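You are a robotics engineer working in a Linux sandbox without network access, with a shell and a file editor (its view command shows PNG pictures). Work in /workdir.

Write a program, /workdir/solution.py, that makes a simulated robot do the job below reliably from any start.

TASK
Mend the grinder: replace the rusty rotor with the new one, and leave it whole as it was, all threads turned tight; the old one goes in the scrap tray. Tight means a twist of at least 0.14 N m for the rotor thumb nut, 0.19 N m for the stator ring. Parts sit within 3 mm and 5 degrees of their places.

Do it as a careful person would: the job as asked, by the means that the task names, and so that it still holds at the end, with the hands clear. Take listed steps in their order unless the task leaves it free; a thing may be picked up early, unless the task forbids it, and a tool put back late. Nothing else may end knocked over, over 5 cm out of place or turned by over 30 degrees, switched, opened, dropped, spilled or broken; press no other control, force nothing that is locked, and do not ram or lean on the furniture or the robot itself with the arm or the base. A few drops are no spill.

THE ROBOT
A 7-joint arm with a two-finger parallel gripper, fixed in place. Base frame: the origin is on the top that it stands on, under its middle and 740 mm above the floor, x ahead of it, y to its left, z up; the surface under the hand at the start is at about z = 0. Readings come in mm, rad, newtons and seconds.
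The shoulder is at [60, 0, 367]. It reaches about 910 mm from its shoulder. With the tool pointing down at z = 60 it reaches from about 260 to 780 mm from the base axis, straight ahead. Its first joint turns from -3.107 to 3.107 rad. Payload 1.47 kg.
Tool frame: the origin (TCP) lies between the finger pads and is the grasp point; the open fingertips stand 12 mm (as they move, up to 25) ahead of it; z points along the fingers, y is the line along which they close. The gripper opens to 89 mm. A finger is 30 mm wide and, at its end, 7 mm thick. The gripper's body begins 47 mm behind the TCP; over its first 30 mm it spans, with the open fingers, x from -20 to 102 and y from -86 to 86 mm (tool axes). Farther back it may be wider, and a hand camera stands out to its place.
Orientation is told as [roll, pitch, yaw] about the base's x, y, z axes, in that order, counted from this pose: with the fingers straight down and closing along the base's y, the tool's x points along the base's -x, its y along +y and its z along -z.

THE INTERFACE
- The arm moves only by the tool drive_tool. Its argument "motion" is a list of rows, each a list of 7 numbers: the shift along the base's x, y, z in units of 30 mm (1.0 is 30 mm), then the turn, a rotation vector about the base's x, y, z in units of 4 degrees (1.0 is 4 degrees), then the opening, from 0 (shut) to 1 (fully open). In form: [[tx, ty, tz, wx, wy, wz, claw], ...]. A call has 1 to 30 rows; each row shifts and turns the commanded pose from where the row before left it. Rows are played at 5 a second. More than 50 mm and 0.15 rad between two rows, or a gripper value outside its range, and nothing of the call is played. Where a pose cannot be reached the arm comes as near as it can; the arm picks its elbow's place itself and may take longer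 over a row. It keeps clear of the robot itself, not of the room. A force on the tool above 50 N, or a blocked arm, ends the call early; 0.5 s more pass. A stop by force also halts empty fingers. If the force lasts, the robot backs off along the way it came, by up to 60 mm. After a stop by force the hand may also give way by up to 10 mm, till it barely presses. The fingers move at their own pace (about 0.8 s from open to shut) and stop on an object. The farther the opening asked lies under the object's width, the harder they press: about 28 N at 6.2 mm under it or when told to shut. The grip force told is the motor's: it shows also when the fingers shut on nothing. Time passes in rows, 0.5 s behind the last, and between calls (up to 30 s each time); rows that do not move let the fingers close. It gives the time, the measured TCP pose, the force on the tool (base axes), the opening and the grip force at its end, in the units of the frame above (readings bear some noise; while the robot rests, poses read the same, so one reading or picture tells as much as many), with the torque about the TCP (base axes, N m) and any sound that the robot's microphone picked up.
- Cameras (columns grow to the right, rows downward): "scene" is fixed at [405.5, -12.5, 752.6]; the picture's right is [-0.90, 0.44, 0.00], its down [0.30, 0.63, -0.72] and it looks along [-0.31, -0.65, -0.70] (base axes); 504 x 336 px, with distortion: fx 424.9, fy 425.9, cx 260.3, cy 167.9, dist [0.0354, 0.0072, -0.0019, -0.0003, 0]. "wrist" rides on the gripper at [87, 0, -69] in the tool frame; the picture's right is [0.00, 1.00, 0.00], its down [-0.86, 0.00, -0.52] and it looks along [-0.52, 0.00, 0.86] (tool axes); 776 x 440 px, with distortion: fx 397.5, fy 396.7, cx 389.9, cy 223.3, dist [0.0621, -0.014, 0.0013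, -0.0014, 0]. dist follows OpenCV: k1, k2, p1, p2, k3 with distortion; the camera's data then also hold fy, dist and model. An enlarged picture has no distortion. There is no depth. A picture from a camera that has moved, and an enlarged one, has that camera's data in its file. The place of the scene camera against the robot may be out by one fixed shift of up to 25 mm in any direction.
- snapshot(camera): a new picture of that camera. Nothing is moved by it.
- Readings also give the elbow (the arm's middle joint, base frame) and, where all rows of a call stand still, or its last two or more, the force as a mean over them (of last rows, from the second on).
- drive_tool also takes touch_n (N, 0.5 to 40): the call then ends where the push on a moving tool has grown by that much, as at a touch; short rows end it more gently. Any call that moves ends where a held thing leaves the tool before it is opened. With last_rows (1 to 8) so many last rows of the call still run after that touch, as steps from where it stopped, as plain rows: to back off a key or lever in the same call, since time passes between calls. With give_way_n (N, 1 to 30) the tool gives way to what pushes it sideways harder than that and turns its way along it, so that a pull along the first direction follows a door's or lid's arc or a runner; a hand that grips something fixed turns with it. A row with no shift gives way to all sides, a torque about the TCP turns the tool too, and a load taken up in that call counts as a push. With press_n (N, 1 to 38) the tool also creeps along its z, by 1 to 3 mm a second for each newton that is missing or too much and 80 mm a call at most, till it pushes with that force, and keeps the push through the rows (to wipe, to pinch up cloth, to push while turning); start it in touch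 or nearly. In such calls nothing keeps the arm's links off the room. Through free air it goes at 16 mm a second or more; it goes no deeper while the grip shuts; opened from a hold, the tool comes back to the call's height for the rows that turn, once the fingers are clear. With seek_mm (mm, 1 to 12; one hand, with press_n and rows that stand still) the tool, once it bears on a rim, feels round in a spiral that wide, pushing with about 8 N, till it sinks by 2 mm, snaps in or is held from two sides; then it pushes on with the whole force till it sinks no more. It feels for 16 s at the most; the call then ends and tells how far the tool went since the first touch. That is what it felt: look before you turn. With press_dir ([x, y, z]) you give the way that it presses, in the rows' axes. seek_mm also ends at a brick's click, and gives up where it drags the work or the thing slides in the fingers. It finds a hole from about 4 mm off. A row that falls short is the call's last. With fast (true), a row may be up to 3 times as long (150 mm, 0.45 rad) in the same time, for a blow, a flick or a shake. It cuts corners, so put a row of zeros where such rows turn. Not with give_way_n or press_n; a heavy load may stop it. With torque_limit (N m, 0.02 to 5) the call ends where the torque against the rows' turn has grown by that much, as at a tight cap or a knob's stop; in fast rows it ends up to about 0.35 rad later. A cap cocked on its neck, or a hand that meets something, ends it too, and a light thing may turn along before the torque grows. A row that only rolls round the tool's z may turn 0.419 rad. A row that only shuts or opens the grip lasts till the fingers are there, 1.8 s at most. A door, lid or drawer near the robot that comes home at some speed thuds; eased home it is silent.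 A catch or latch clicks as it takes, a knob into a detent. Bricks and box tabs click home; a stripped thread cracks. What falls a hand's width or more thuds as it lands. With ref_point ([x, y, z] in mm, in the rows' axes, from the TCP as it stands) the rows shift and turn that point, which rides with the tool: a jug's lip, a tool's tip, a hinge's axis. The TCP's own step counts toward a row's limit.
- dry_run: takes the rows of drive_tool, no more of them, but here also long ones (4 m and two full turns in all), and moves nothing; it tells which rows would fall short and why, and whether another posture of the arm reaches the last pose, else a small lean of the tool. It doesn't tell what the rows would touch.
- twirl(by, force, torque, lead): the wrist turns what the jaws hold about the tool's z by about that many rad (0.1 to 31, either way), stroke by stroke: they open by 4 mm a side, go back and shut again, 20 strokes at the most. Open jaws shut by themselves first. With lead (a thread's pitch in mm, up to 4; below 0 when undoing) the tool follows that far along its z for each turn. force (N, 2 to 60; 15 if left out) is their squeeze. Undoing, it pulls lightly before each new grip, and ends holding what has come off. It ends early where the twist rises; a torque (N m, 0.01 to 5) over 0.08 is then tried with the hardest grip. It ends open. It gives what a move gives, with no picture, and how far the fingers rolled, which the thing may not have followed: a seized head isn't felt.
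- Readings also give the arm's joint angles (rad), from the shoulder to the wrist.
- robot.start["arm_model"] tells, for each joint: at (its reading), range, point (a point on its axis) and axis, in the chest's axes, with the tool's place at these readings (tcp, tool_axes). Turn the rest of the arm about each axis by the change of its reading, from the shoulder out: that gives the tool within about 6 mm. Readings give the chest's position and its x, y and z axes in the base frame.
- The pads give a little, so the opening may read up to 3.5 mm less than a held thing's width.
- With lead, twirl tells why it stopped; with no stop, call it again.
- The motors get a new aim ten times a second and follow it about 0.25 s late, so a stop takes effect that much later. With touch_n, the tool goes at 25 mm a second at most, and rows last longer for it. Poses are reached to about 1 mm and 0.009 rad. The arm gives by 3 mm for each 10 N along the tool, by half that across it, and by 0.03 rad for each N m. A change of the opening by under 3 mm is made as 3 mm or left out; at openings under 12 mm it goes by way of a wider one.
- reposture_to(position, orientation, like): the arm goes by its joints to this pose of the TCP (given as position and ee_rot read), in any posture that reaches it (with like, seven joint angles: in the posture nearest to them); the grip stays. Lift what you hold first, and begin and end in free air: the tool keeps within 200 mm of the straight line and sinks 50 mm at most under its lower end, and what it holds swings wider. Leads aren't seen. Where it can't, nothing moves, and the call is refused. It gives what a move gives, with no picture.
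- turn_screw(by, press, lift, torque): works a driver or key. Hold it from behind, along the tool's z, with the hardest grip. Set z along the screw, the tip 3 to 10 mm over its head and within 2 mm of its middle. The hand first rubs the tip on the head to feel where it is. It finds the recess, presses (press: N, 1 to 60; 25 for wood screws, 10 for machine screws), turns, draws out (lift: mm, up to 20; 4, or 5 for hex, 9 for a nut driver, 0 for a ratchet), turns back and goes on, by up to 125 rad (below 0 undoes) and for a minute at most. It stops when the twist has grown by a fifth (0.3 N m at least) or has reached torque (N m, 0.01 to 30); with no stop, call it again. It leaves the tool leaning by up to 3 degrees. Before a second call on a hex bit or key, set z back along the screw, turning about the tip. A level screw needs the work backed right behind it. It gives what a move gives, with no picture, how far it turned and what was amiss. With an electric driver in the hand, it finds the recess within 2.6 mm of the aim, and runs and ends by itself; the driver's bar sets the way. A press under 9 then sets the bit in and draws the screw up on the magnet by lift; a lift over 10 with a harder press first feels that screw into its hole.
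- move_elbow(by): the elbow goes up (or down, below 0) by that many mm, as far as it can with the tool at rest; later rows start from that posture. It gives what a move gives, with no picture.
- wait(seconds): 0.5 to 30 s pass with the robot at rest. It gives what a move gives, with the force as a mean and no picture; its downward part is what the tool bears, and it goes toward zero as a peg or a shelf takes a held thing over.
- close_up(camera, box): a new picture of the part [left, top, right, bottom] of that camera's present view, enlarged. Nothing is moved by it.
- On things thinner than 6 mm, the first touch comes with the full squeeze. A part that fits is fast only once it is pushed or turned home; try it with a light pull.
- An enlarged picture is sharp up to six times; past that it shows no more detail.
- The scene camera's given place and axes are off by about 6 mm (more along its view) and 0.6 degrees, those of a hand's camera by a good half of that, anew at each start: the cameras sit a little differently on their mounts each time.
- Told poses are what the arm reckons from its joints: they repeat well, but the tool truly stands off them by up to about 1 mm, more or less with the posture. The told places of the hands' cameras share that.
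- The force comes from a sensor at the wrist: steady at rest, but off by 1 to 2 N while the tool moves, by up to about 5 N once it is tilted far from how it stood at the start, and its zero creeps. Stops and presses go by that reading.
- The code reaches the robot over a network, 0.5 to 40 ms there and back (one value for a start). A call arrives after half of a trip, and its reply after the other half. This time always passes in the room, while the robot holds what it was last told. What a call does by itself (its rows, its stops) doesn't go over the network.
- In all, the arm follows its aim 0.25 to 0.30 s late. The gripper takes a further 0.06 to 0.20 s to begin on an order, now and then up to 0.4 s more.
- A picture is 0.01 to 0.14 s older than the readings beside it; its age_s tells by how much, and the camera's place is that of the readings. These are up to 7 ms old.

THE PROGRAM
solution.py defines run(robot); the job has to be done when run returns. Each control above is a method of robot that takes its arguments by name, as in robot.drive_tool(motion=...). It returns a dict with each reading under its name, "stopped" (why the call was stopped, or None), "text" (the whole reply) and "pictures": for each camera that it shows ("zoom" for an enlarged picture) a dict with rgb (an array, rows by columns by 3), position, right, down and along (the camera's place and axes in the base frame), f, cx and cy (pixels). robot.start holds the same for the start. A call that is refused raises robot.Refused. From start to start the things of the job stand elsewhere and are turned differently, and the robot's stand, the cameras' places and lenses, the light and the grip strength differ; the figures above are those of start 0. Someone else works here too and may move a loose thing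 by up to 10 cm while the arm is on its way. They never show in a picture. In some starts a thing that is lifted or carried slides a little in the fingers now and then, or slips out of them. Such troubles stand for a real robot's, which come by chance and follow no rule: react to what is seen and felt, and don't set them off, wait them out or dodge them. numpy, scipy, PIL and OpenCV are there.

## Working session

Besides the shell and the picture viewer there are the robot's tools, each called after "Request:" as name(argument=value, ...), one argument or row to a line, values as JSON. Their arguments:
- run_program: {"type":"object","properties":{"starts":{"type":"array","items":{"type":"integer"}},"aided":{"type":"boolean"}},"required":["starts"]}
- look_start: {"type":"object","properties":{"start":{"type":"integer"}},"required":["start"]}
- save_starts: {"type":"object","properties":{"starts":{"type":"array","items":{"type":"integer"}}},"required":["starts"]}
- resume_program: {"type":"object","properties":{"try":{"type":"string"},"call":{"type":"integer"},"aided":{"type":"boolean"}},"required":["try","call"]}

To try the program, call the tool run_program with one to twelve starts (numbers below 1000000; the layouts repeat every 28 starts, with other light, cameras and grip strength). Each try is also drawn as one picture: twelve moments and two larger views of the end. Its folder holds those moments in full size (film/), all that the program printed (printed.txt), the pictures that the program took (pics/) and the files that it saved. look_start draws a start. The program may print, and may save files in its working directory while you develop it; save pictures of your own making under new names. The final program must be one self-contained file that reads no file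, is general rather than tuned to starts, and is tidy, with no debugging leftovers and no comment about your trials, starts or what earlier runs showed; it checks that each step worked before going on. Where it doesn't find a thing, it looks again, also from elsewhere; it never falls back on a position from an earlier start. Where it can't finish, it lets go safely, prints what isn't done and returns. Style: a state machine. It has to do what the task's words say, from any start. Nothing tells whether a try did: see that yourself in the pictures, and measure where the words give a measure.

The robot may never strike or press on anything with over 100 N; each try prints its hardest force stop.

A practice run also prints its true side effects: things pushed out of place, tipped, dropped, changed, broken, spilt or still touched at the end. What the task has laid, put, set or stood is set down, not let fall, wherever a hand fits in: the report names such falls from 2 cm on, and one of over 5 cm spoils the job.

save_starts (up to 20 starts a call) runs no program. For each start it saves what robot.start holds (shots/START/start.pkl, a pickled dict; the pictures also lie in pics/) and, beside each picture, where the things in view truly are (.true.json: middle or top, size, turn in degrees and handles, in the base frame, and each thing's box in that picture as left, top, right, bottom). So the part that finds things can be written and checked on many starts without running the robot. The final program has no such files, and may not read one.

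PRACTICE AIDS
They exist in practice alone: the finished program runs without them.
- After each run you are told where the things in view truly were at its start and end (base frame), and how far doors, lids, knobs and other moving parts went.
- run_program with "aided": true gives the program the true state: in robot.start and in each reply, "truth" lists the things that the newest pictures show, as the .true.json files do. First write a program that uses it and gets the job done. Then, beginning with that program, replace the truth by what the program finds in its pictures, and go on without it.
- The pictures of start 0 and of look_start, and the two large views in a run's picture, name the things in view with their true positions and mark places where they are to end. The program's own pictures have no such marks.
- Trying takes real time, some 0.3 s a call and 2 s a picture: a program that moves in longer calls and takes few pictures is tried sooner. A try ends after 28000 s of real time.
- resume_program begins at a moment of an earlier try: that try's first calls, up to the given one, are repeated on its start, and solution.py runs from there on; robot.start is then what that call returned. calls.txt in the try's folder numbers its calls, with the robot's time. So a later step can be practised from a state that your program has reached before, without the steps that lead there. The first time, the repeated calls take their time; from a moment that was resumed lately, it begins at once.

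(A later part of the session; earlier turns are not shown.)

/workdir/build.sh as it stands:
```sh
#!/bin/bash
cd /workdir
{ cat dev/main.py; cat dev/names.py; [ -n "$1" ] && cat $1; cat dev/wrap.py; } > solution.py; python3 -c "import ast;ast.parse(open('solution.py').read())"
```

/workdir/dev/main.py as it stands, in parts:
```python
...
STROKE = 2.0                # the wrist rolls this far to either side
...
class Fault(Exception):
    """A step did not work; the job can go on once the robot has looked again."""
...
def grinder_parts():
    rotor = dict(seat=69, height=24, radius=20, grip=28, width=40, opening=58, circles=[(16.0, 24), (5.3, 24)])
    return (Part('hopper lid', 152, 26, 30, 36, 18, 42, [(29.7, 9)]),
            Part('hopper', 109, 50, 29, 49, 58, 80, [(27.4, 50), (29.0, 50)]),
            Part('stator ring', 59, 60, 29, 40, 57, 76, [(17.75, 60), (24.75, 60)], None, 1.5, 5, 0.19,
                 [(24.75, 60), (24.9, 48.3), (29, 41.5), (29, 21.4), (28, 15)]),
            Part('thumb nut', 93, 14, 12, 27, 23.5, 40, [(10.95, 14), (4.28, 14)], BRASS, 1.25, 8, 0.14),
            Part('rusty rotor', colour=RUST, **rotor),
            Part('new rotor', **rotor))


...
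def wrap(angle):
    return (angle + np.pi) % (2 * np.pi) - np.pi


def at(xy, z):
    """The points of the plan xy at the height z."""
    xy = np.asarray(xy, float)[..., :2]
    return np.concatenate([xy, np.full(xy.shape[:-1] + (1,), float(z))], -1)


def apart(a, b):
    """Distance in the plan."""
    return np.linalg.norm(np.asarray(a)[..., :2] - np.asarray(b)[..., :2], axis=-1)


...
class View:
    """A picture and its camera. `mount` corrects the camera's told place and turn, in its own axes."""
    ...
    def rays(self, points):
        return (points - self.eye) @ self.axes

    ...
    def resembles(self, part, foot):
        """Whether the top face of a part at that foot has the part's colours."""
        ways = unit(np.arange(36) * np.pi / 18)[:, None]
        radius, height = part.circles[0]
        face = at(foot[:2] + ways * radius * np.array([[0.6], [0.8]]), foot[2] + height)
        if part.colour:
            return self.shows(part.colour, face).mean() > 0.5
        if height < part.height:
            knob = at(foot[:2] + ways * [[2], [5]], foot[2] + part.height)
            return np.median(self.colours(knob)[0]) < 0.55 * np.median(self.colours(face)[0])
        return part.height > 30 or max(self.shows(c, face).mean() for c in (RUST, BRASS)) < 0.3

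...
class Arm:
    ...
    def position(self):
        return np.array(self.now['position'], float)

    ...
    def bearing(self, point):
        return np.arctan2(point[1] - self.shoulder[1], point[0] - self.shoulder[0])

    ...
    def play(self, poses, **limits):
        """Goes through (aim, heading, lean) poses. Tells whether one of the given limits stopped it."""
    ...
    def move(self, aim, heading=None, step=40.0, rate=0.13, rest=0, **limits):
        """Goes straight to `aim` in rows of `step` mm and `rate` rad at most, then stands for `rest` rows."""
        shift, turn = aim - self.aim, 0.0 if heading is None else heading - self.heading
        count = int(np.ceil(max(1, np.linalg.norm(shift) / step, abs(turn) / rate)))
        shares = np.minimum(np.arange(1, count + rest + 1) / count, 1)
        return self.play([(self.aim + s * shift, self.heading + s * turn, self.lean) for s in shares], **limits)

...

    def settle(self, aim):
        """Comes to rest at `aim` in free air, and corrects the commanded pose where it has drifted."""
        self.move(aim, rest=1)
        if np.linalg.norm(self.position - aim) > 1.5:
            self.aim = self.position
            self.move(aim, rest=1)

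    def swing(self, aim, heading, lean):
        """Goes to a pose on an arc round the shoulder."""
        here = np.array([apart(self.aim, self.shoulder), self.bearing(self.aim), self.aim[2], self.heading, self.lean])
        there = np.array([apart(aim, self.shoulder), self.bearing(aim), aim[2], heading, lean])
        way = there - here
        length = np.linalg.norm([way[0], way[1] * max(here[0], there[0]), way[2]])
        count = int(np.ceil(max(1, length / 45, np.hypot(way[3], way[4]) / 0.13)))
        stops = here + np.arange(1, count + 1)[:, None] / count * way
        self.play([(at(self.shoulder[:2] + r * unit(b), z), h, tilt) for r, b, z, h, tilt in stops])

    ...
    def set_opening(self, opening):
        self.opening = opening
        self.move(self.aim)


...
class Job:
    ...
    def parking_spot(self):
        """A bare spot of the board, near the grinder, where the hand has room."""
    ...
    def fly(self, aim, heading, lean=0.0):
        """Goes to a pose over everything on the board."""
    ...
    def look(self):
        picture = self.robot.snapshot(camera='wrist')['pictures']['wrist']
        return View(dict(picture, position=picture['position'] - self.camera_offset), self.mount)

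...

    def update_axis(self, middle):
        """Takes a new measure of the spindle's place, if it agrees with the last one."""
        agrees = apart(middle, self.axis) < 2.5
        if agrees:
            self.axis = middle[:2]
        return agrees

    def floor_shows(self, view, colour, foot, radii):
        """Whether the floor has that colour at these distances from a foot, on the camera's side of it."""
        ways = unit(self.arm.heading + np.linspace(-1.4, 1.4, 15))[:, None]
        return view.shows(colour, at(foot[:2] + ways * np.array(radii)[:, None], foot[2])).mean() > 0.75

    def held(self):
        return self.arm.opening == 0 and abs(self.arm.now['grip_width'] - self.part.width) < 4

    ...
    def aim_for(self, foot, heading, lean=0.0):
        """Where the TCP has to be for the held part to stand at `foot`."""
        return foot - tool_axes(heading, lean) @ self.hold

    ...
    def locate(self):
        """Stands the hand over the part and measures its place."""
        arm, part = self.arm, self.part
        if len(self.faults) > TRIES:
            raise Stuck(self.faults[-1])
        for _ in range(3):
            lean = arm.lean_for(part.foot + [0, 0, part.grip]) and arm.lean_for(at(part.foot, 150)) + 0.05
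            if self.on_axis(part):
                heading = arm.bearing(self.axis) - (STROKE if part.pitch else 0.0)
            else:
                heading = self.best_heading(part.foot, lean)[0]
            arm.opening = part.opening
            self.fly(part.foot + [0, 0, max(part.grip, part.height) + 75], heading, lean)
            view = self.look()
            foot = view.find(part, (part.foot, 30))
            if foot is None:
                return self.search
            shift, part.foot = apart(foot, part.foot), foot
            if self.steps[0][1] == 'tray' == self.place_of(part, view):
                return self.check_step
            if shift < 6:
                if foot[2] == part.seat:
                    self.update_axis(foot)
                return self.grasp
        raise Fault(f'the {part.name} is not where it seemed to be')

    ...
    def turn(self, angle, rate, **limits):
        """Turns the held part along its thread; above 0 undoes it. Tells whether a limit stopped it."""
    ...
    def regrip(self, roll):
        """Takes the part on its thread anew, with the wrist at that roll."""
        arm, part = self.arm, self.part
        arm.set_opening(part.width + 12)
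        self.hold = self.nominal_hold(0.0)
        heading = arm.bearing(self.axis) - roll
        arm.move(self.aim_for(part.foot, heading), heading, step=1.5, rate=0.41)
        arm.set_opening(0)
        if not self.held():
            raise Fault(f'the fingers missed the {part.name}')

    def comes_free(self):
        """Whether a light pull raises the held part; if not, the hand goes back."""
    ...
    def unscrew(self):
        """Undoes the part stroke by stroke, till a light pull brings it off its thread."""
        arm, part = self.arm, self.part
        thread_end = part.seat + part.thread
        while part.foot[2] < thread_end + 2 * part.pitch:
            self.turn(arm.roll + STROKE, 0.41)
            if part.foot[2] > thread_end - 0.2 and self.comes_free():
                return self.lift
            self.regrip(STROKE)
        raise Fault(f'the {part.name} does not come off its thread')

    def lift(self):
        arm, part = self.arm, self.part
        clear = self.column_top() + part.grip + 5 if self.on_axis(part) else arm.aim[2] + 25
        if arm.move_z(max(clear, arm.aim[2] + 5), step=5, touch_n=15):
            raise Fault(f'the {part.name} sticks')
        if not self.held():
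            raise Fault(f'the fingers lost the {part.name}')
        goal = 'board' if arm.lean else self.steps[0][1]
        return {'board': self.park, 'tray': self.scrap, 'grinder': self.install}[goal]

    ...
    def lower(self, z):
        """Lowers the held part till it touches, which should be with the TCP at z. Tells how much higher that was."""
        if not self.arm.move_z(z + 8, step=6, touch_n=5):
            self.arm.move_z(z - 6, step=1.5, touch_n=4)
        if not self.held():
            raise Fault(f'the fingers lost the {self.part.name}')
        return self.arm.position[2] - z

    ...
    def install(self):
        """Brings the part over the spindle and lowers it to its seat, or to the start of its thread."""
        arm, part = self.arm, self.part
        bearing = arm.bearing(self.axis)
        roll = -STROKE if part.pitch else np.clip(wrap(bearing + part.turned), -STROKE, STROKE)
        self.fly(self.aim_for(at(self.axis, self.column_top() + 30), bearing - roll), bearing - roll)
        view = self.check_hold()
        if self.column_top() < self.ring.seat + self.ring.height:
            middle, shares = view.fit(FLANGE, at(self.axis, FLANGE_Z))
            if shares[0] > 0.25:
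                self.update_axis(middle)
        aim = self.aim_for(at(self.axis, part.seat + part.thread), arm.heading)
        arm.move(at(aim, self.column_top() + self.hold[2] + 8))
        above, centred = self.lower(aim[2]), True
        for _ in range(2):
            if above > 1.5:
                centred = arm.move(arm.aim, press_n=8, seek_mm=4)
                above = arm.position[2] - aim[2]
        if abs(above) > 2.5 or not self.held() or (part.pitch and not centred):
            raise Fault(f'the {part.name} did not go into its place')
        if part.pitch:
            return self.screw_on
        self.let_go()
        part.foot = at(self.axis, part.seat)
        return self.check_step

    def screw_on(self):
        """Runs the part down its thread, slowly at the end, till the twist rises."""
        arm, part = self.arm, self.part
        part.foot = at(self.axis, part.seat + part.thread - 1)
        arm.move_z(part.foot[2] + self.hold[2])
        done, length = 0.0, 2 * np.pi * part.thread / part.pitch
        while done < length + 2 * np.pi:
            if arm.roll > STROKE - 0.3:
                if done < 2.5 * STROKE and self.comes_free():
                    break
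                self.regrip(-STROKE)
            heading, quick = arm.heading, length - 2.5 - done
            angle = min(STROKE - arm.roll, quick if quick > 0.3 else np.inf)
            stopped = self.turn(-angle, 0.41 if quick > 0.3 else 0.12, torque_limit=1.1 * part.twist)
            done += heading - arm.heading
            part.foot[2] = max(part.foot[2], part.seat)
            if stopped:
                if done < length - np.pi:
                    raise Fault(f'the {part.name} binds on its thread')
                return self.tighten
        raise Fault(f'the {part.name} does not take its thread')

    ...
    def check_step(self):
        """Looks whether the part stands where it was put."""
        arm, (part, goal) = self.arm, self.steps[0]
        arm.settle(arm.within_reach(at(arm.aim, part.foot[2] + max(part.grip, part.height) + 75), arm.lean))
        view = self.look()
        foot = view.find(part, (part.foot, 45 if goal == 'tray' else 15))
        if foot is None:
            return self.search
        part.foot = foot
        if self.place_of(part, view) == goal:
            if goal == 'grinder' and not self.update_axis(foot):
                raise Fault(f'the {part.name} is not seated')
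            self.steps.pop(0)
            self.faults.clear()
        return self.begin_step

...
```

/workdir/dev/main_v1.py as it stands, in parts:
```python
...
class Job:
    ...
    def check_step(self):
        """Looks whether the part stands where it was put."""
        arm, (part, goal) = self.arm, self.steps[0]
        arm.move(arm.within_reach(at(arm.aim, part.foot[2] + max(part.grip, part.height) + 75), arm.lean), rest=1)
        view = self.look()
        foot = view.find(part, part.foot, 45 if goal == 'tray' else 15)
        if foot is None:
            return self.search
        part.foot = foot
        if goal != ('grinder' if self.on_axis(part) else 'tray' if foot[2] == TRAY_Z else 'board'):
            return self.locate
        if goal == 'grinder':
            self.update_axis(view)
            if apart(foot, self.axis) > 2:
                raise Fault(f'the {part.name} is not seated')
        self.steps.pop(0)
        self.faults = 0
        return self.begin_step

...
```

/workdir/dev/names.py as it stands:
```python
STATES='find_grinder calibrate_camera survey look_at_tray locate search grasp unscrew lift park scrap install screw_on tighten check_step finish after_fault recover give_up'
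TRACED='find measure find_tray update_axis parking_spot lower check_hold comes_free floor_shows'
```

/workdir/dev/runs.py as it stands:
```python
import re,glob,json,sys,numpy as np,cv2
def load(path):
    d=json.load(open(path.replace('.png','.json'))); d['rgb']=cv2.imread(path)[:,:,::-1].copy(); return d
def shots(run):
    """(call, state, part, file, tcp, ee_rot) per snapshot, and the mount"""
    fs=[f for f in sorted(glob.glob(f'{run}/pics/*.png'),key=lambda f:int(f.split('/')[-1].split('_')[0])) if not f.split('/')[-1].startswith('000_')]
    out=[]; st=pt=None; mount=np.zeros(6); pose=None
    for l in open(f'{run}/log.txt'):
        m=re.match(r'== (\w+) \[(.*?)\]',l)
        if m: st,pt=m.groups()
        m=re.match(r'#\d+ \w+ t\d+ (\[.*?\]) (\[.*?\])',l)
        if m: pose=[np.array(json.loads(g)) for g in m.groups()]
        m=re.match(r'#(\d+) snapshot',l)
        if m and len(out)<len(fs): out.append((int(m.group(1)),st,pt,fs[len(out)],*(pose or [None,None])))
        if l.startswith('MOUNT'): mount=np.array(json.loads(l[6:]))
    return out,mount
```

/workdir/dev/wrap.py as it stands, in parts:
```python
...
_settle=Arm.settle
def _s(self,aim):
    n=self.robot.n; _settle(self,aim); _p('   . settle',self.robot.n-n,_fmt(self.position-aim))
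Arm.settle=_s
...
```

```bash
cd /workdir && cat > dev/t_bias.py <<'E'
import re,glob,json,sys,numpy as np,collections
NM={'hopper lid':'hopper lid','hopper':'grinder hopper','stator ring':'stator ring','thumb nut':'rotor thumb nut','rusty rotor':'rusty rotor','new rotor':'new rotor'}
D=collections.defaultdict(list)
for f in sorted(glob.glob(sys.argv[1]+'/log.txt')):
    st=None; T={}; rows=[]
    for l in open(f):
        m=re.match(r'== (\w+) \[(.*?)\]',l)
        if m: st,pt=m.groups()
        m=re.match(r'\s+~ (.*?) (\[.*?\]) tilt',l)
        if m: T[m.group(1)]=np.array(json.loads(m.group(2)))
        m=re.match(r'#(\d+) dr\d+ t\d+ (\[.*?\]) (\[.*?\])',l)
        if m: rot=json.loads(m.group(3)); pos=np.array(json.loads(m.group(2)))
        m=re.match(r'   \. find .* -> (\[.*\])',l)
        if m and st in('locate','check_step') and NM[pt] in T:
            ft=np.array(json.loads(m.group(1))); e=ft[:2]-T[NM[pt]][:2]
            if np.hypot(*e)<5: rows.append((pt+(' board' if ft[2]<20 else ' axis'),e,rot[2]-np.pi))
        m=re.match(r'   \. measure .* -> (\[.*\])',l)
        if m and NM[pt] in T and st in('install','park'):
            ft=np.array(json.loads(m.group(1))); e=ft[:2]-T[NM[pt]][:2]
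            if np.hypot(*e)<5: rows.append((pt+' held',e,rot[2]-np.pi))
    off=np.mean([e for _,e,_ in rows],0)
    for k,e,h in rows:
        e=e-off; D[k].append([e@[np.cos(h),np.sin(h)],e@[np.sin(h),-np.cos(h)]])
for p in sorted(D):
    a=np.array(D[p]); print('%-20s'%p,len(a),'x %.2f±%.2f y %.2f±%.2f'%(a[:,0].mean(),a[:,0].std(),a[:,1].mean(),a[:,1].std()))
E
python3 dev/t_bias.py 'runs/021_*'; python3 - <<'E'
import sys; sys.path.insert(0,'dev')
from runs import *
import subprocess
sh,m=shots('runs/021_start9')
fs=[f for c,st,pt,f,_,_ in sh if pt=='hopper' and c>405][:3]
ims=[cv2.imread(f) for f in fs]
cv2.imwrite('/tmp/m.png',np.hstack([cv2.resize(im[130:440,220:560],None,fx=1.5,fy=1.5,interpolation=cv2.INTER_CUBIC) for im in ims]))
E
```

```text
hopper axis          9 x -0.31±0.29 y 0.28±0.33
hopper board         21 x -0.22±0.33 y -0.21±0.31
hopper held          21 x -1.01±0.50 y 0.01±0.30
hopper lid axis      9 x 0.18±0.35 y 0.22±0.37
hopper lid board     20 x 0.39±0.41 y -0.00±0.36
hopper lid held      19 x 0.22±0.30 y 0.06±0.34
new rotor axis       9 x -0.17±0.30 y -0.21±0.27
new rotor board      3 x -0.24±0.10 y 0.14±0.11
new rotor held       10 x -0.48±0.57 y -0.21±0.32
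rusty rotor axis     2 x -0.36±0.13 y -0.11±0.10
rusty rotor board    9 x -0.37±0.36 y -0.09±0.37
stator ring axis     10 x 0.72±0.29 y 0.06±0.31
stator ring board    21 x 0.55±0.38 y -0.10±0.35
stator ring held     19 x 0.18±0.44 y -0.05±0.30
thumb nut axis       12 x -0.17±0.57 y 0.05±0.31
thumb nut board      20 x -0.26±0.36 y -0.02±0.33
thumb nut held       20 x -0.62±0.47 y -0.06±0.40
```

View /tmp/m.png

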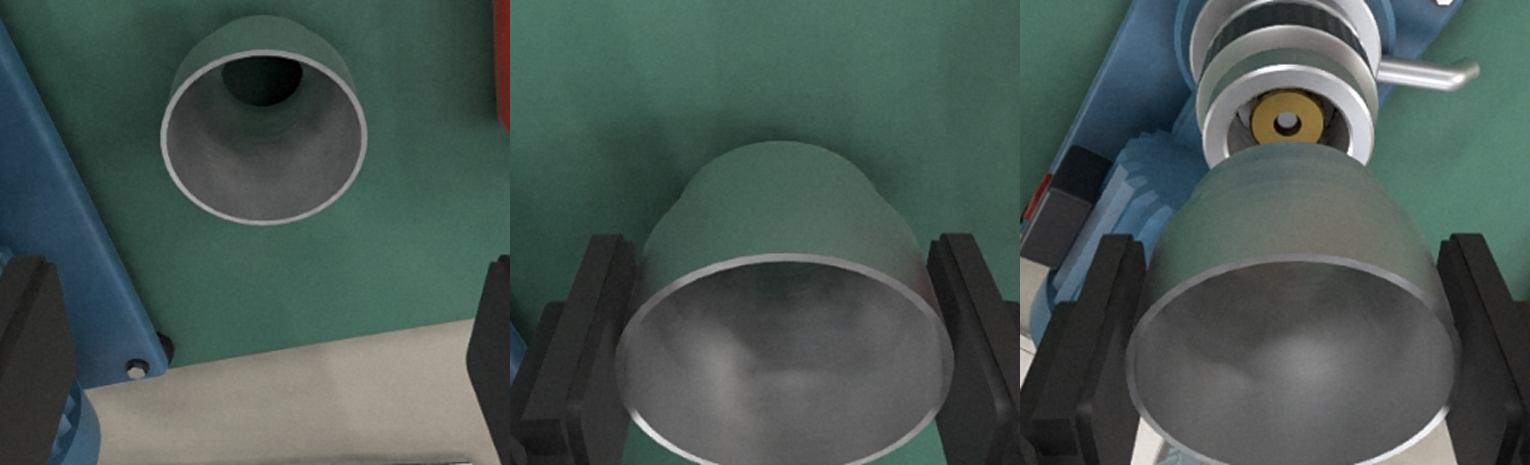

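```bash
cd /workdir && python3 - <<'E'
s=open('dev/main.py').read()
def rep(a,b,n=1):
    global s
    assert s.count(a)==n,(s.count(a),a)
    s=s.replace(a,b)
def between(a,b,new):
    global s
    i=s.index(a); j=s.index(b,i)
    s=s[:i]+new+s[j:]
rep("circles=[(16.0, 24), (5.3, 24)]","circles=[(15.92, 24.4), (5.27, 24.4)]")
rep("[(27.4, 50), (29.0, 50)]","[(27.15, 50.4), (28.75, 50.4)]")
rep("[(17.75, 60), (24.75, 60)], None, 1.5, 5, 0.19,","[(17.87, 59), (24.9, 59)], None, 1.5, 5, 0.19,")
rep("93, 14, 12, 27, 23.5, 40, [(10.95, 14), (4.28, 14)]","93, 14, 12, 28, 23.5, 40, [(10.88, 14.4), (4.25, 14.4)]")
rep("        if height < part.height:\n","        if part.height > height + 10:\n")
between("    def settle(self","    def swing",'''    def settle(self, aim, heading=None, **options):
        """Comes to rest at `aim` in free air, and makes up for what the commanded place has drifted."""
        self.move(aim, heading, rest=1, **options)
        if np.linalg.norm(self.position - aim) > 1.1:
            self.aim = self.position
            self.move(aim, rest=1)

''')
rep("arm.move(self.aim_for(part.foot, heading), heading, step=1.5, rate=0.41)","arm.settle(self.aim_for(part.foot, heading), heading, step=1.5, rate=0.41)")
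between("    def update_axis","    def floor_shows","")
rep("""                if foot[2] == part.seat:
                    self.update_axis(foot)
""","""                if foot[2] == part.seat:
                    self.axis = foot[:2]
""")
rep("""            if shares[0] > 0.25:
                self.update_axis(middle)
""","""            if shares[0] > 0.25:
                self.axis = middle[:2]
""")
rep("""            if goal == 'grinder' and not self.update_axis(foot):
                raise Fault(f'the {part.name} is not seated')
""","""            if goal == 'grinder':
                if apart(foot, self.axis) > 5:
                    raise Fault(f'the {part.name} is not seated')
                self.axis = foot[:2]
""")
between("        above, centred = ","        if part.pitch:\n            return self.screw_on",'''        centred = self.lower(aim[2]) < 1.5 or arm.move(arm.aim, press_n=8, seek_mm=4)
        if abs(arm.position[2] - aim[2]) > 2.5 or not self.held() or (part.pitch and not centred):
            raise Fault(f'the {part.name} did not go into its place')
''')
between("        thread_end = part.seat","    def lift",'''        thread_end = part.seat + part.thread - 0.5
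        while part.foot[2] < thread_end + 2 * part.pitch:
            if part.foot[2] > thread_end and self.comes_free():
                return self.lift
            if arm.roll < 0.5 - STROKE:
                self.regrip(STROKE)
            self.turn(arm.roll + STROKE, 0.41)
        raise Fault(f'the {part.name} does not come off its thread')

''')
rep("done, length = 0.0, 2 * np.pi * part.thread / part.pitch","done, length = 0.0, 2 * np.pi * (part.thread - 0.5) / part.pitch")
rep("length - 2.5 - done","length - 1.5 - done")
open('dev/main.py','w').write(s)
s=open('dev/wrap.py').read()
s=s.replace("def _s(self,aim):","def _s(self,aim,*a,**k):").replace("_settle(self,aim)","_settle(self,aim,*a,**k)")
open('dev/wrap.py','w').write(s)
E
cat > dev/x_drops.py <<'E'

# practice experiment: how do parts land when they slip at different heights
def PRE(job):
    NM={'hopper lid':'hopper lid','hopper':'grinder hopper','stator ring':'stator ring','thumb nut':'rotor thumb nut','rusty rotor':'rusty rotor','new rotor':'new rotor'}
    job.steps=job.steps[:4]+[(p,'board') for _ in range(6) for p in (job.nut,job.hopper,job.ring,job.lid,job.new_rotor)]
    park,give,n=job.park,job.after_fault,[0]
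    state=dict(h=0)
    def wander():
        arm,part=job.arm,job.part
        if len(job.steps)<=30 and len(job.faults)<3:
            n[0]+=1; h=state['h']=(120,40)[n[0]%2]
            foot,heading=job.parking_spot()
            a=job.aim_for(foot,heading,arm.lean)+[0,0,h]
            job.fly(a,heading,arm.lean)
            for k in range(3):
                arm.play([(a+[8*np.sin(t),8*np.cos(t)-8,0],heading+0.25*np.sin(t),arm.lean) for t in np.arange(1,31)*np.pi/7.5])
            state['h']=0
        return park()
    job.park=wander
    def fault(f):
        if 'left the tool' in str(f) or 'lost' in str(f):
            job.robot.wait(seconds=1.5); job.look(); t=job.robot.T[NM[job.part.name]]
            print('|',job.part.name,'z%.0f'%(job.arm.position[2]-job.part.grip-9),'tilt',t['tilt'],'cz',t['centre'][2],'d%.0f'%apart(t['centre'],job.arm.position),end=' ')
            if t['tilt']>20:
                p=job.part; job.hold=None; job.arm.set_opening(88); p.foot=at(t['centre'],9)
                for roll in (0,1.5,-1.5):
                    job.fly(at(p.foot,130),job.arm.bearing(p.foot)-roll); job.look()
                job.steps=[s for s in job.steps if s[0] is not p]; job.faults.clear()
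                return job.begin_step
        return give(f)
    job.after_fault=fault
E
./build.sh dev/x_drops.py
```

```text
(no output)
```

Request:
run_program(
  starts=[1,7,11],
  aided=true,
)

```text
start 1: the program ran to its end; ended at 1864 s after 1102 calls; force stops 0; side effects: none; picture: runs/022_start1/film.png
truly, at the start (base frame, mm): new rotor middle [328.0, -419.0, 21.0], turned 126.0 degrees; grinder hopper middle [330.0, -525.0, 134.0], turned 90.0 degrees; hopper lid middle [330.0, -525.0, 165.0], turned 90.0 degrees; stator ring middle [330.0, -525.0, 89.0], turned 90.0 degrees; scrap top [305.0, -795.0, 13.0], turned 90.0 degrees; colloid grinder middle [273.0, -532.0, 56.0], turned 90.0 degrees; grinder leaflet middle [5.0, -473.0, 133.0], turned 95.0 degrees; grinder kit board middle [285.0, -525.0, 5.0], turned 90.0 degrees
truly, at the end (base frame, mm): new rotor middle [354.0, -629.0, 21.0], turned 23.0 degrees; grinder hopper middle [242.0, -357.0, 34.0], turned 50.0 degrees; hopper lid middle [194.0, -646.0, 22.0], turned 62.0 degrees; rotor thumb nut middle [289.0, -261.0, 16.0], turned -3.0 degrees; stator ring middle [370.0, -357.0, 39.0], turned 34.0 degrees; rusty rotor middle [330.0, -525.0, 81.0], turned 90.0 degrees; scrap top [305.0, -795.0, 13.0], turned 90.0 degrees; colloid grinder middle [273.0, -532.0, 56.0], turned 90.0 degrees; grinder kit board middle [285.0, -525.0, 5.0], turned 90.0 degrees; scrap tray middle [305.0, -795.0, 22.0], turned 90.0 degrees; grinder leaflet middle [5.0, -473.0, 133.0], turned 95.0 degrees
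| new rotor z120 tilt 0 cz 21.0 d6 | new rotor z39 tilt 0 cz 21.0 d3 | thumb nut z39 tilt 0 cz 16.0 d7 | thumb nut z119 tilt 0 cz 16.0 d7 | hopper lid z120 tilt 0 cz 22.0 d6 | hopper lid z39 tilt 0 cz 22.0 d8 | hopper z40 tilt 0 cz 34.0 d9 | hopper z25 tilt 0 cz 34.0 d0 The grinder is whole and tight with its new rotor; the rusty one lies in the scrap tray.
t 1864 new rotor#410:stopped in row 17: the held thing left the to; new rotor#426:stopped in row 30: the held thing left the to; thumb nut#468:stopped in row 10: the held thing left the to; thumb nut#487:stopped in row 24: the held thing left the to; hopper lid#583:stopped in row 9: the held thing left the

start 7: the program ran to its end; ended at 1521 s after 911 calls; force stops 0; side effects: none; picture: runs/022_start7/film.png
truly, at the start (base frame, mm): new rotor middle [193.0, -355.0, 21.0], turned 124.0 degrees; grinder hopper middle [230.0, -525.0, 134.0], turned 90.0 degrees; hopper lid middle [230.0, -525.0, 165.0], turned 90.0 degrees; stator ring middle [230.0, -525.0, 89.0], turned 90.0 degrees; scrap top [205.0, -795.0, 13.0], turned 90.0 degrees; grinder leaflet middle [-104.0, -598.0, 133.0], turned 91.0 degrees
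truly, at the end (base frame, mm): new rotor middle [142.0, -333.0, 28.0], turned -40.0 degrees; grinder hopper middle [142.0, -630.0, 34.0], turned 82.0 degrees; hopper lid middle [255.0, -645.0, 22.0], turned 94.0 degrees; rotor thumb nut middle [270.0, -389.0, 16.0], turned 162.0 degrees; stator ring middle [254.0, -277.0, 39.0], turned 53.0 degrees; rusty rotor middle [230.0, -525.0, 81.0], turned 90.0 degrees; scrap top [205.0, -795.0, 13.0], turned 90.0 degrees; colloid grinder middle [173.0, -532.0, 56.0], turned 90.0 degrees; scrap tray middle [205.0, -795.0, 22.0], turned 90.0 degrees; grinder kit board middle [185.0, -525.0, 5.0], turned 90.0 degrees; grinder leaflet middle [-104.0, -598.0, 133.0], turned 91.0 degrees
| new rotor z39 tilt 0 cz 21.0 d18 | new rotor z119 tilt 107 cz 28.0 d10 | hopper z117 tilt 0 cz 34.0 d2 | hopper lid z40 tilt 0 cz 22.0 d1 | hopper z117 tilt 0 cz 34.0 d3 | thumb nut z117 tilt 0 cz 16.0 d3 The grinder is whole and tight with its new rotor; the rusty one lies in the scrap tray.
t 1521 hopper lid#244:the fingers missed the hopper lid; hopper lid#250:search; new rotor#298:stopped in row 9: the held thing left the too; hopper#376:stopped in row 3: the held thing left the too; hopper lid#549:stopped in row 30: the held thing left the to; hopper#716:stopped in row 3: the held thing le

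start 11: the program ran to its end; ended at 1674 s after 985 calls; force stops 0; side effects: none; picture: runs/022_start11/film.png
truly, at the start (base frame, mm): new rotor middle [270.0, -344.0, 21.0], turned -84.0 degrees; grinder hopper middle [180.0, -525.0, 134.0], turned 90.0 degrees; hopper lid middle [180.0, -525.0, 165.0], turned 90.0 degrees; stator ring middle [180.0, -525.0, 89.0], turned 90.0 degrees; scrap top [155.0, -795.0, 13.0], turned 90.0 degrees; colloid grinder middle [123.0, -532.0, 56.0], turned 90.0 degrees
truly, at the end (base frame, mm): new rotor middle [83.0, -661.0, 21.0], turned -26.0 degrees; grinder hopper middle [61.0, -342.0, 34.0], turned 93.0 degrees; hopper lid middle [220.0, -630.0, 22.0], turned 98.0 degrees; rotor thumb nut middle [221.0, -293.0, 16.0], turned 167.0 degrees; stator ring middle [156.0, -390.0, 39.0], turned 26.0 degrees; rusty rotor middle [180.0, -525.0, 81.0], turned 90.0 degrees; scrap top [155.0, -795.0, 13.0], turned 90.0 degrees; colloid grinder middle [123.0, -532.0, 56.0], turned 90.0 degrees; grinder kit board middle [135.0, -525.0, 5.0], turned 90.0 degrees; scrap tray middle [155.0, -795.0, 22.0], turned 90.0 degrees
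| stator ring z45 tilt 0 cz 39.0 d1 | stator ring z44 tilt 0 cz 39.0 d11 | new rotor z25 tilt 0 cz 21.0 d1 | thumb nut z39 tilt 0 cz 16.0 d8 | new rotor z120 tilt 180 cz 21.0 d32 | stator ring z45 tilt 0 cz 39.0 d1 | stator ring z120 tilt 0 cz 39.0 d4 The grinder is whole and tight with its new rotor; the rusty one lies in the scrap tray.
t 1674 stator ring#225:stopped in row 3: the held thing left the too; stator ring#372:stopped in row 20: the held thing left the to; new rotor#440:stopped in row 5: the held thing left the too; thumb nut#482:stopped in row 28: the held thing left the to; stator ring#702:stopped in row 8: the held thing lef
```

```bash
cd /workdir && python3 - <<'E'
import sys,pickle; sys.path.insert(0,'dev')
from runs import *
from main import *
s=pickle.load(open('shots/0/start.pkl','rb')); print(np.round(s['arm_model']['range'],2).tolist())
rows=[]
for run,tr in (('022_start7',(142,-333,28)),('022_start11',(83,-661,21))):
    sh,m=shots('runs/'+run)
    txt=open(f'runs/{run}/log.txt').read()
    n=int(re.findall(r'#(\d+) wa[^\n]*\n(?:[^\n]*\n){0,3}?#\d+ snapshot',txt)[0])
    ws=[int(x) for x in re.findall(r'#(\d+) wa',txt)]
    w=ws[1] if run.endswith('7') else ws[4]
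    sel=[x for x in sh if x[0]>w][:4]; ims=[]
    for c,st,pt,f,tcp,rot in sel:
        d=load(f); v=View(d,m); r=v.rays(np.array(tr,float)); u=int(d['cx']+d['f']*r[0]/r[2]); w_=int(d['cy']+d['f']*r[1]/r[2])
        im=cv2.copyMakeBorder(cv2.imread(f),80,80,80,80,0)[w_+10:w_+150,u+10:u+150]
        ims.append(cv2.resize(im,(380,380),interpolation=cv2.INTER_CUBIC)); print(c,f)
    rows.append(np.hstack(ims))
cv2.imwrite('/tmp/m.png',np.vstack(rows))
E
```

```text
[[-3.05, 3.05], [-2.02, 2.06], [-3.05, 3.05], [-0.05, 3.16], [-3.05, 3.05], [-1.66, 3.11], [-3.05, 3.05]]
321 runs/022_start7/pics/364_wrist.png
326 runs/022_start7/pics/369_wrist.png
331 runs/022_start7/pics/374_wrist.png
336 runs/022_start7/pics/379_wrist.png
614 runs/022_start11/pics/670_wrist.png
618 runs/022_start11/pics/674_wrist.png
622 runs/022_start11/pics/678_wrist.png
627 runs/022_start11/pics/683_wrist.png
```

View /tmp/m.png

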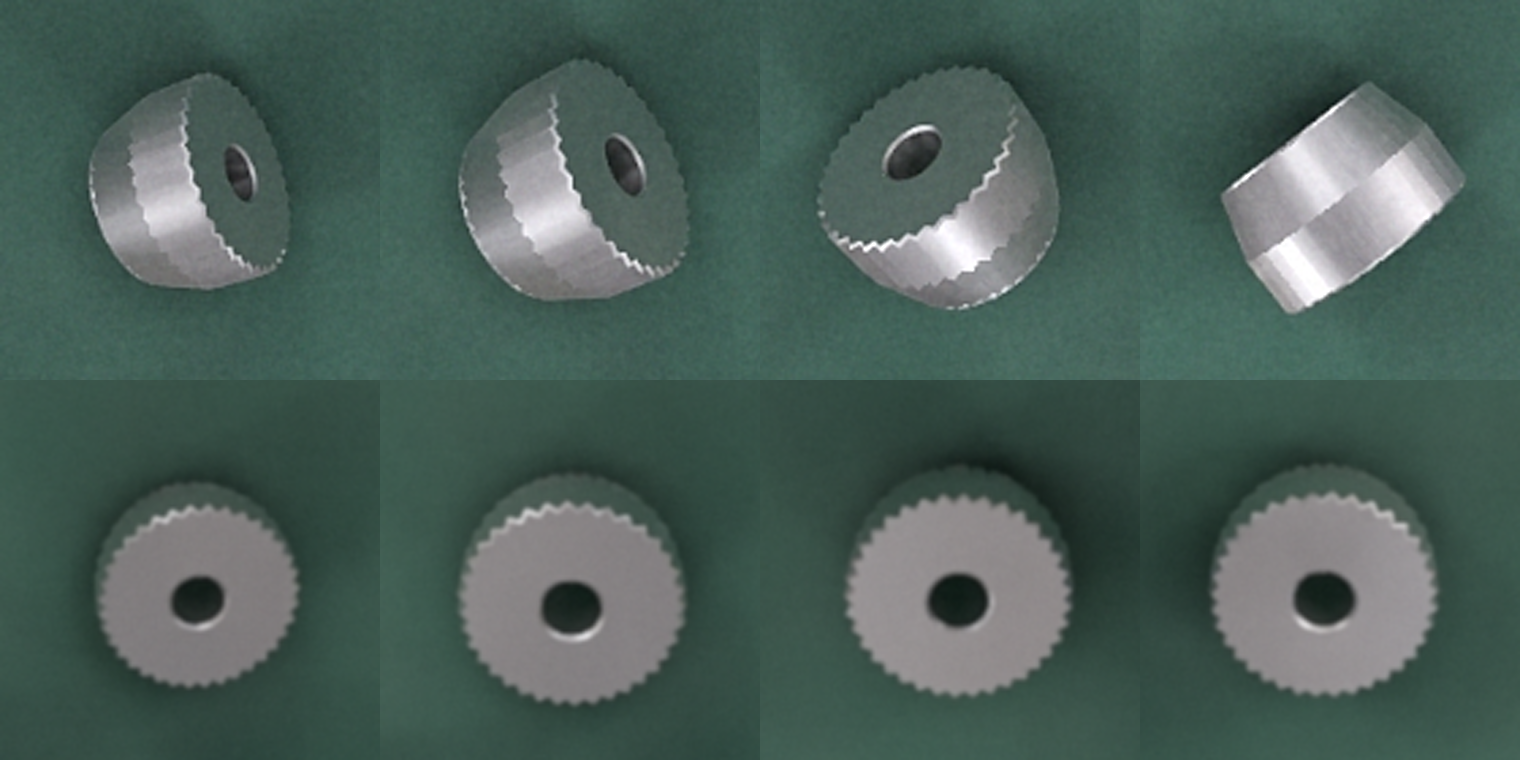

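```bash
cd /workdir && python3 - <<'E'
import sys,pickle; sys.path.insert(0,'dev')
from runs import *
from main import *
run='021_start11'; sh,m=shots('runs/'+run); ims=[]
def crop(f,tr,R):
    d=load(f); v=View(d,m); r=v.rays(np.array(tr,float)); u=int(d['cx']+d['f']*r[0]/r[2]); w_=int(d['cy']+d['f']*r[1]/r[2])
    im=cv2.copyMakeBorder(cv2.imread(f),200,200,200,200,0)[w_+200-R:w_+200+R,u+200-R:u+200+R]
    return cv2.resize(im,(300,300),interpolation=cv2.INTER_CUBIC)
sel=[x for x in sh if x[0]>=161]
row1=[crop(x[3],(57,-696,21),R) for x,R in zip([sel[0],sel[2],sel[4],sel[5],sel[6]],(40,40,40,24,24))]
# side views from the scene camera
fs=sorted(glob.glob('runs/022_start7/film/*'))
print(len(fs),fs[:3],fs[-3:])
cv2.imwrite('/tmp/m.png',np.hstack(row1))
E
grep -o '"name": "[a-z ]*"[^}]*"size": \[[^]]*\]' shots/0/pics/000_wrist.true.json | cut -c1-200; python3 - <<'E'
import json,glob
seen=set()
for f in glob.glob('/workdir/shots/*/pics/*.true.json')[:20]:
    d=json.load(open(f)); d=d if isinstance(d,list) else d.get('things',d)
    for t in d:
        if t['name'] not in seen: seen.add(t['name']); print(t['name'],t.get('size'))
E
```

```text
12 ['runs/022_start7/film/00_0s.png', 'runs/022_start7/film/01_43s.png', 'runs/022_start7/film/02_94s.png'] ['runs/022_start7/film/09_1040s.png', 'runs/022_start7/film/10_1280s.png', 'runs/022_start7/film/11_1521s.png']
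"name": "new rotor", "centre": [171.0, -402.0, 21.0], "size": [40.0, 40.0, 24.0]
"name": "grinder hopper", "centre": [230.0, -525.0, 134.0], "size": [58.0, 58.0, 50.0]
"name": "hopper lid", "centre": [230.0, -525.0, 165.0], "size": [59.0, 59.0, 26.0]
"name": "stator ring", "centre": [230.0, -525.0, 89.0], "size": [58.0, 58.0, 60.0]
"name": "scrap", "top": [205.0, -795.0, 13.0], "size": [104.0, 104.0]
"name": "grinder leaflet", "centre": [-176.0, -641.0, 133.0], "size": [420.0, 193.0, 265.0]
new rotor [40.0, 40.0, 24.0]
grinder hopper [58.0, 58.0, 50.0]
hopper lid [59.0, 59.0, 26.0]
stator ring [58.0, 58.0, 60.0]
scrap [104.0, 104.0]
grinder leaflet [420.0, 193.0, 265.0]
colloid grinder [140.0, 236.0, 95.0]
scrap tray [110.0, 110.0, 26.0]
grinder kit board [760.0, 280.0, 9.0]
```

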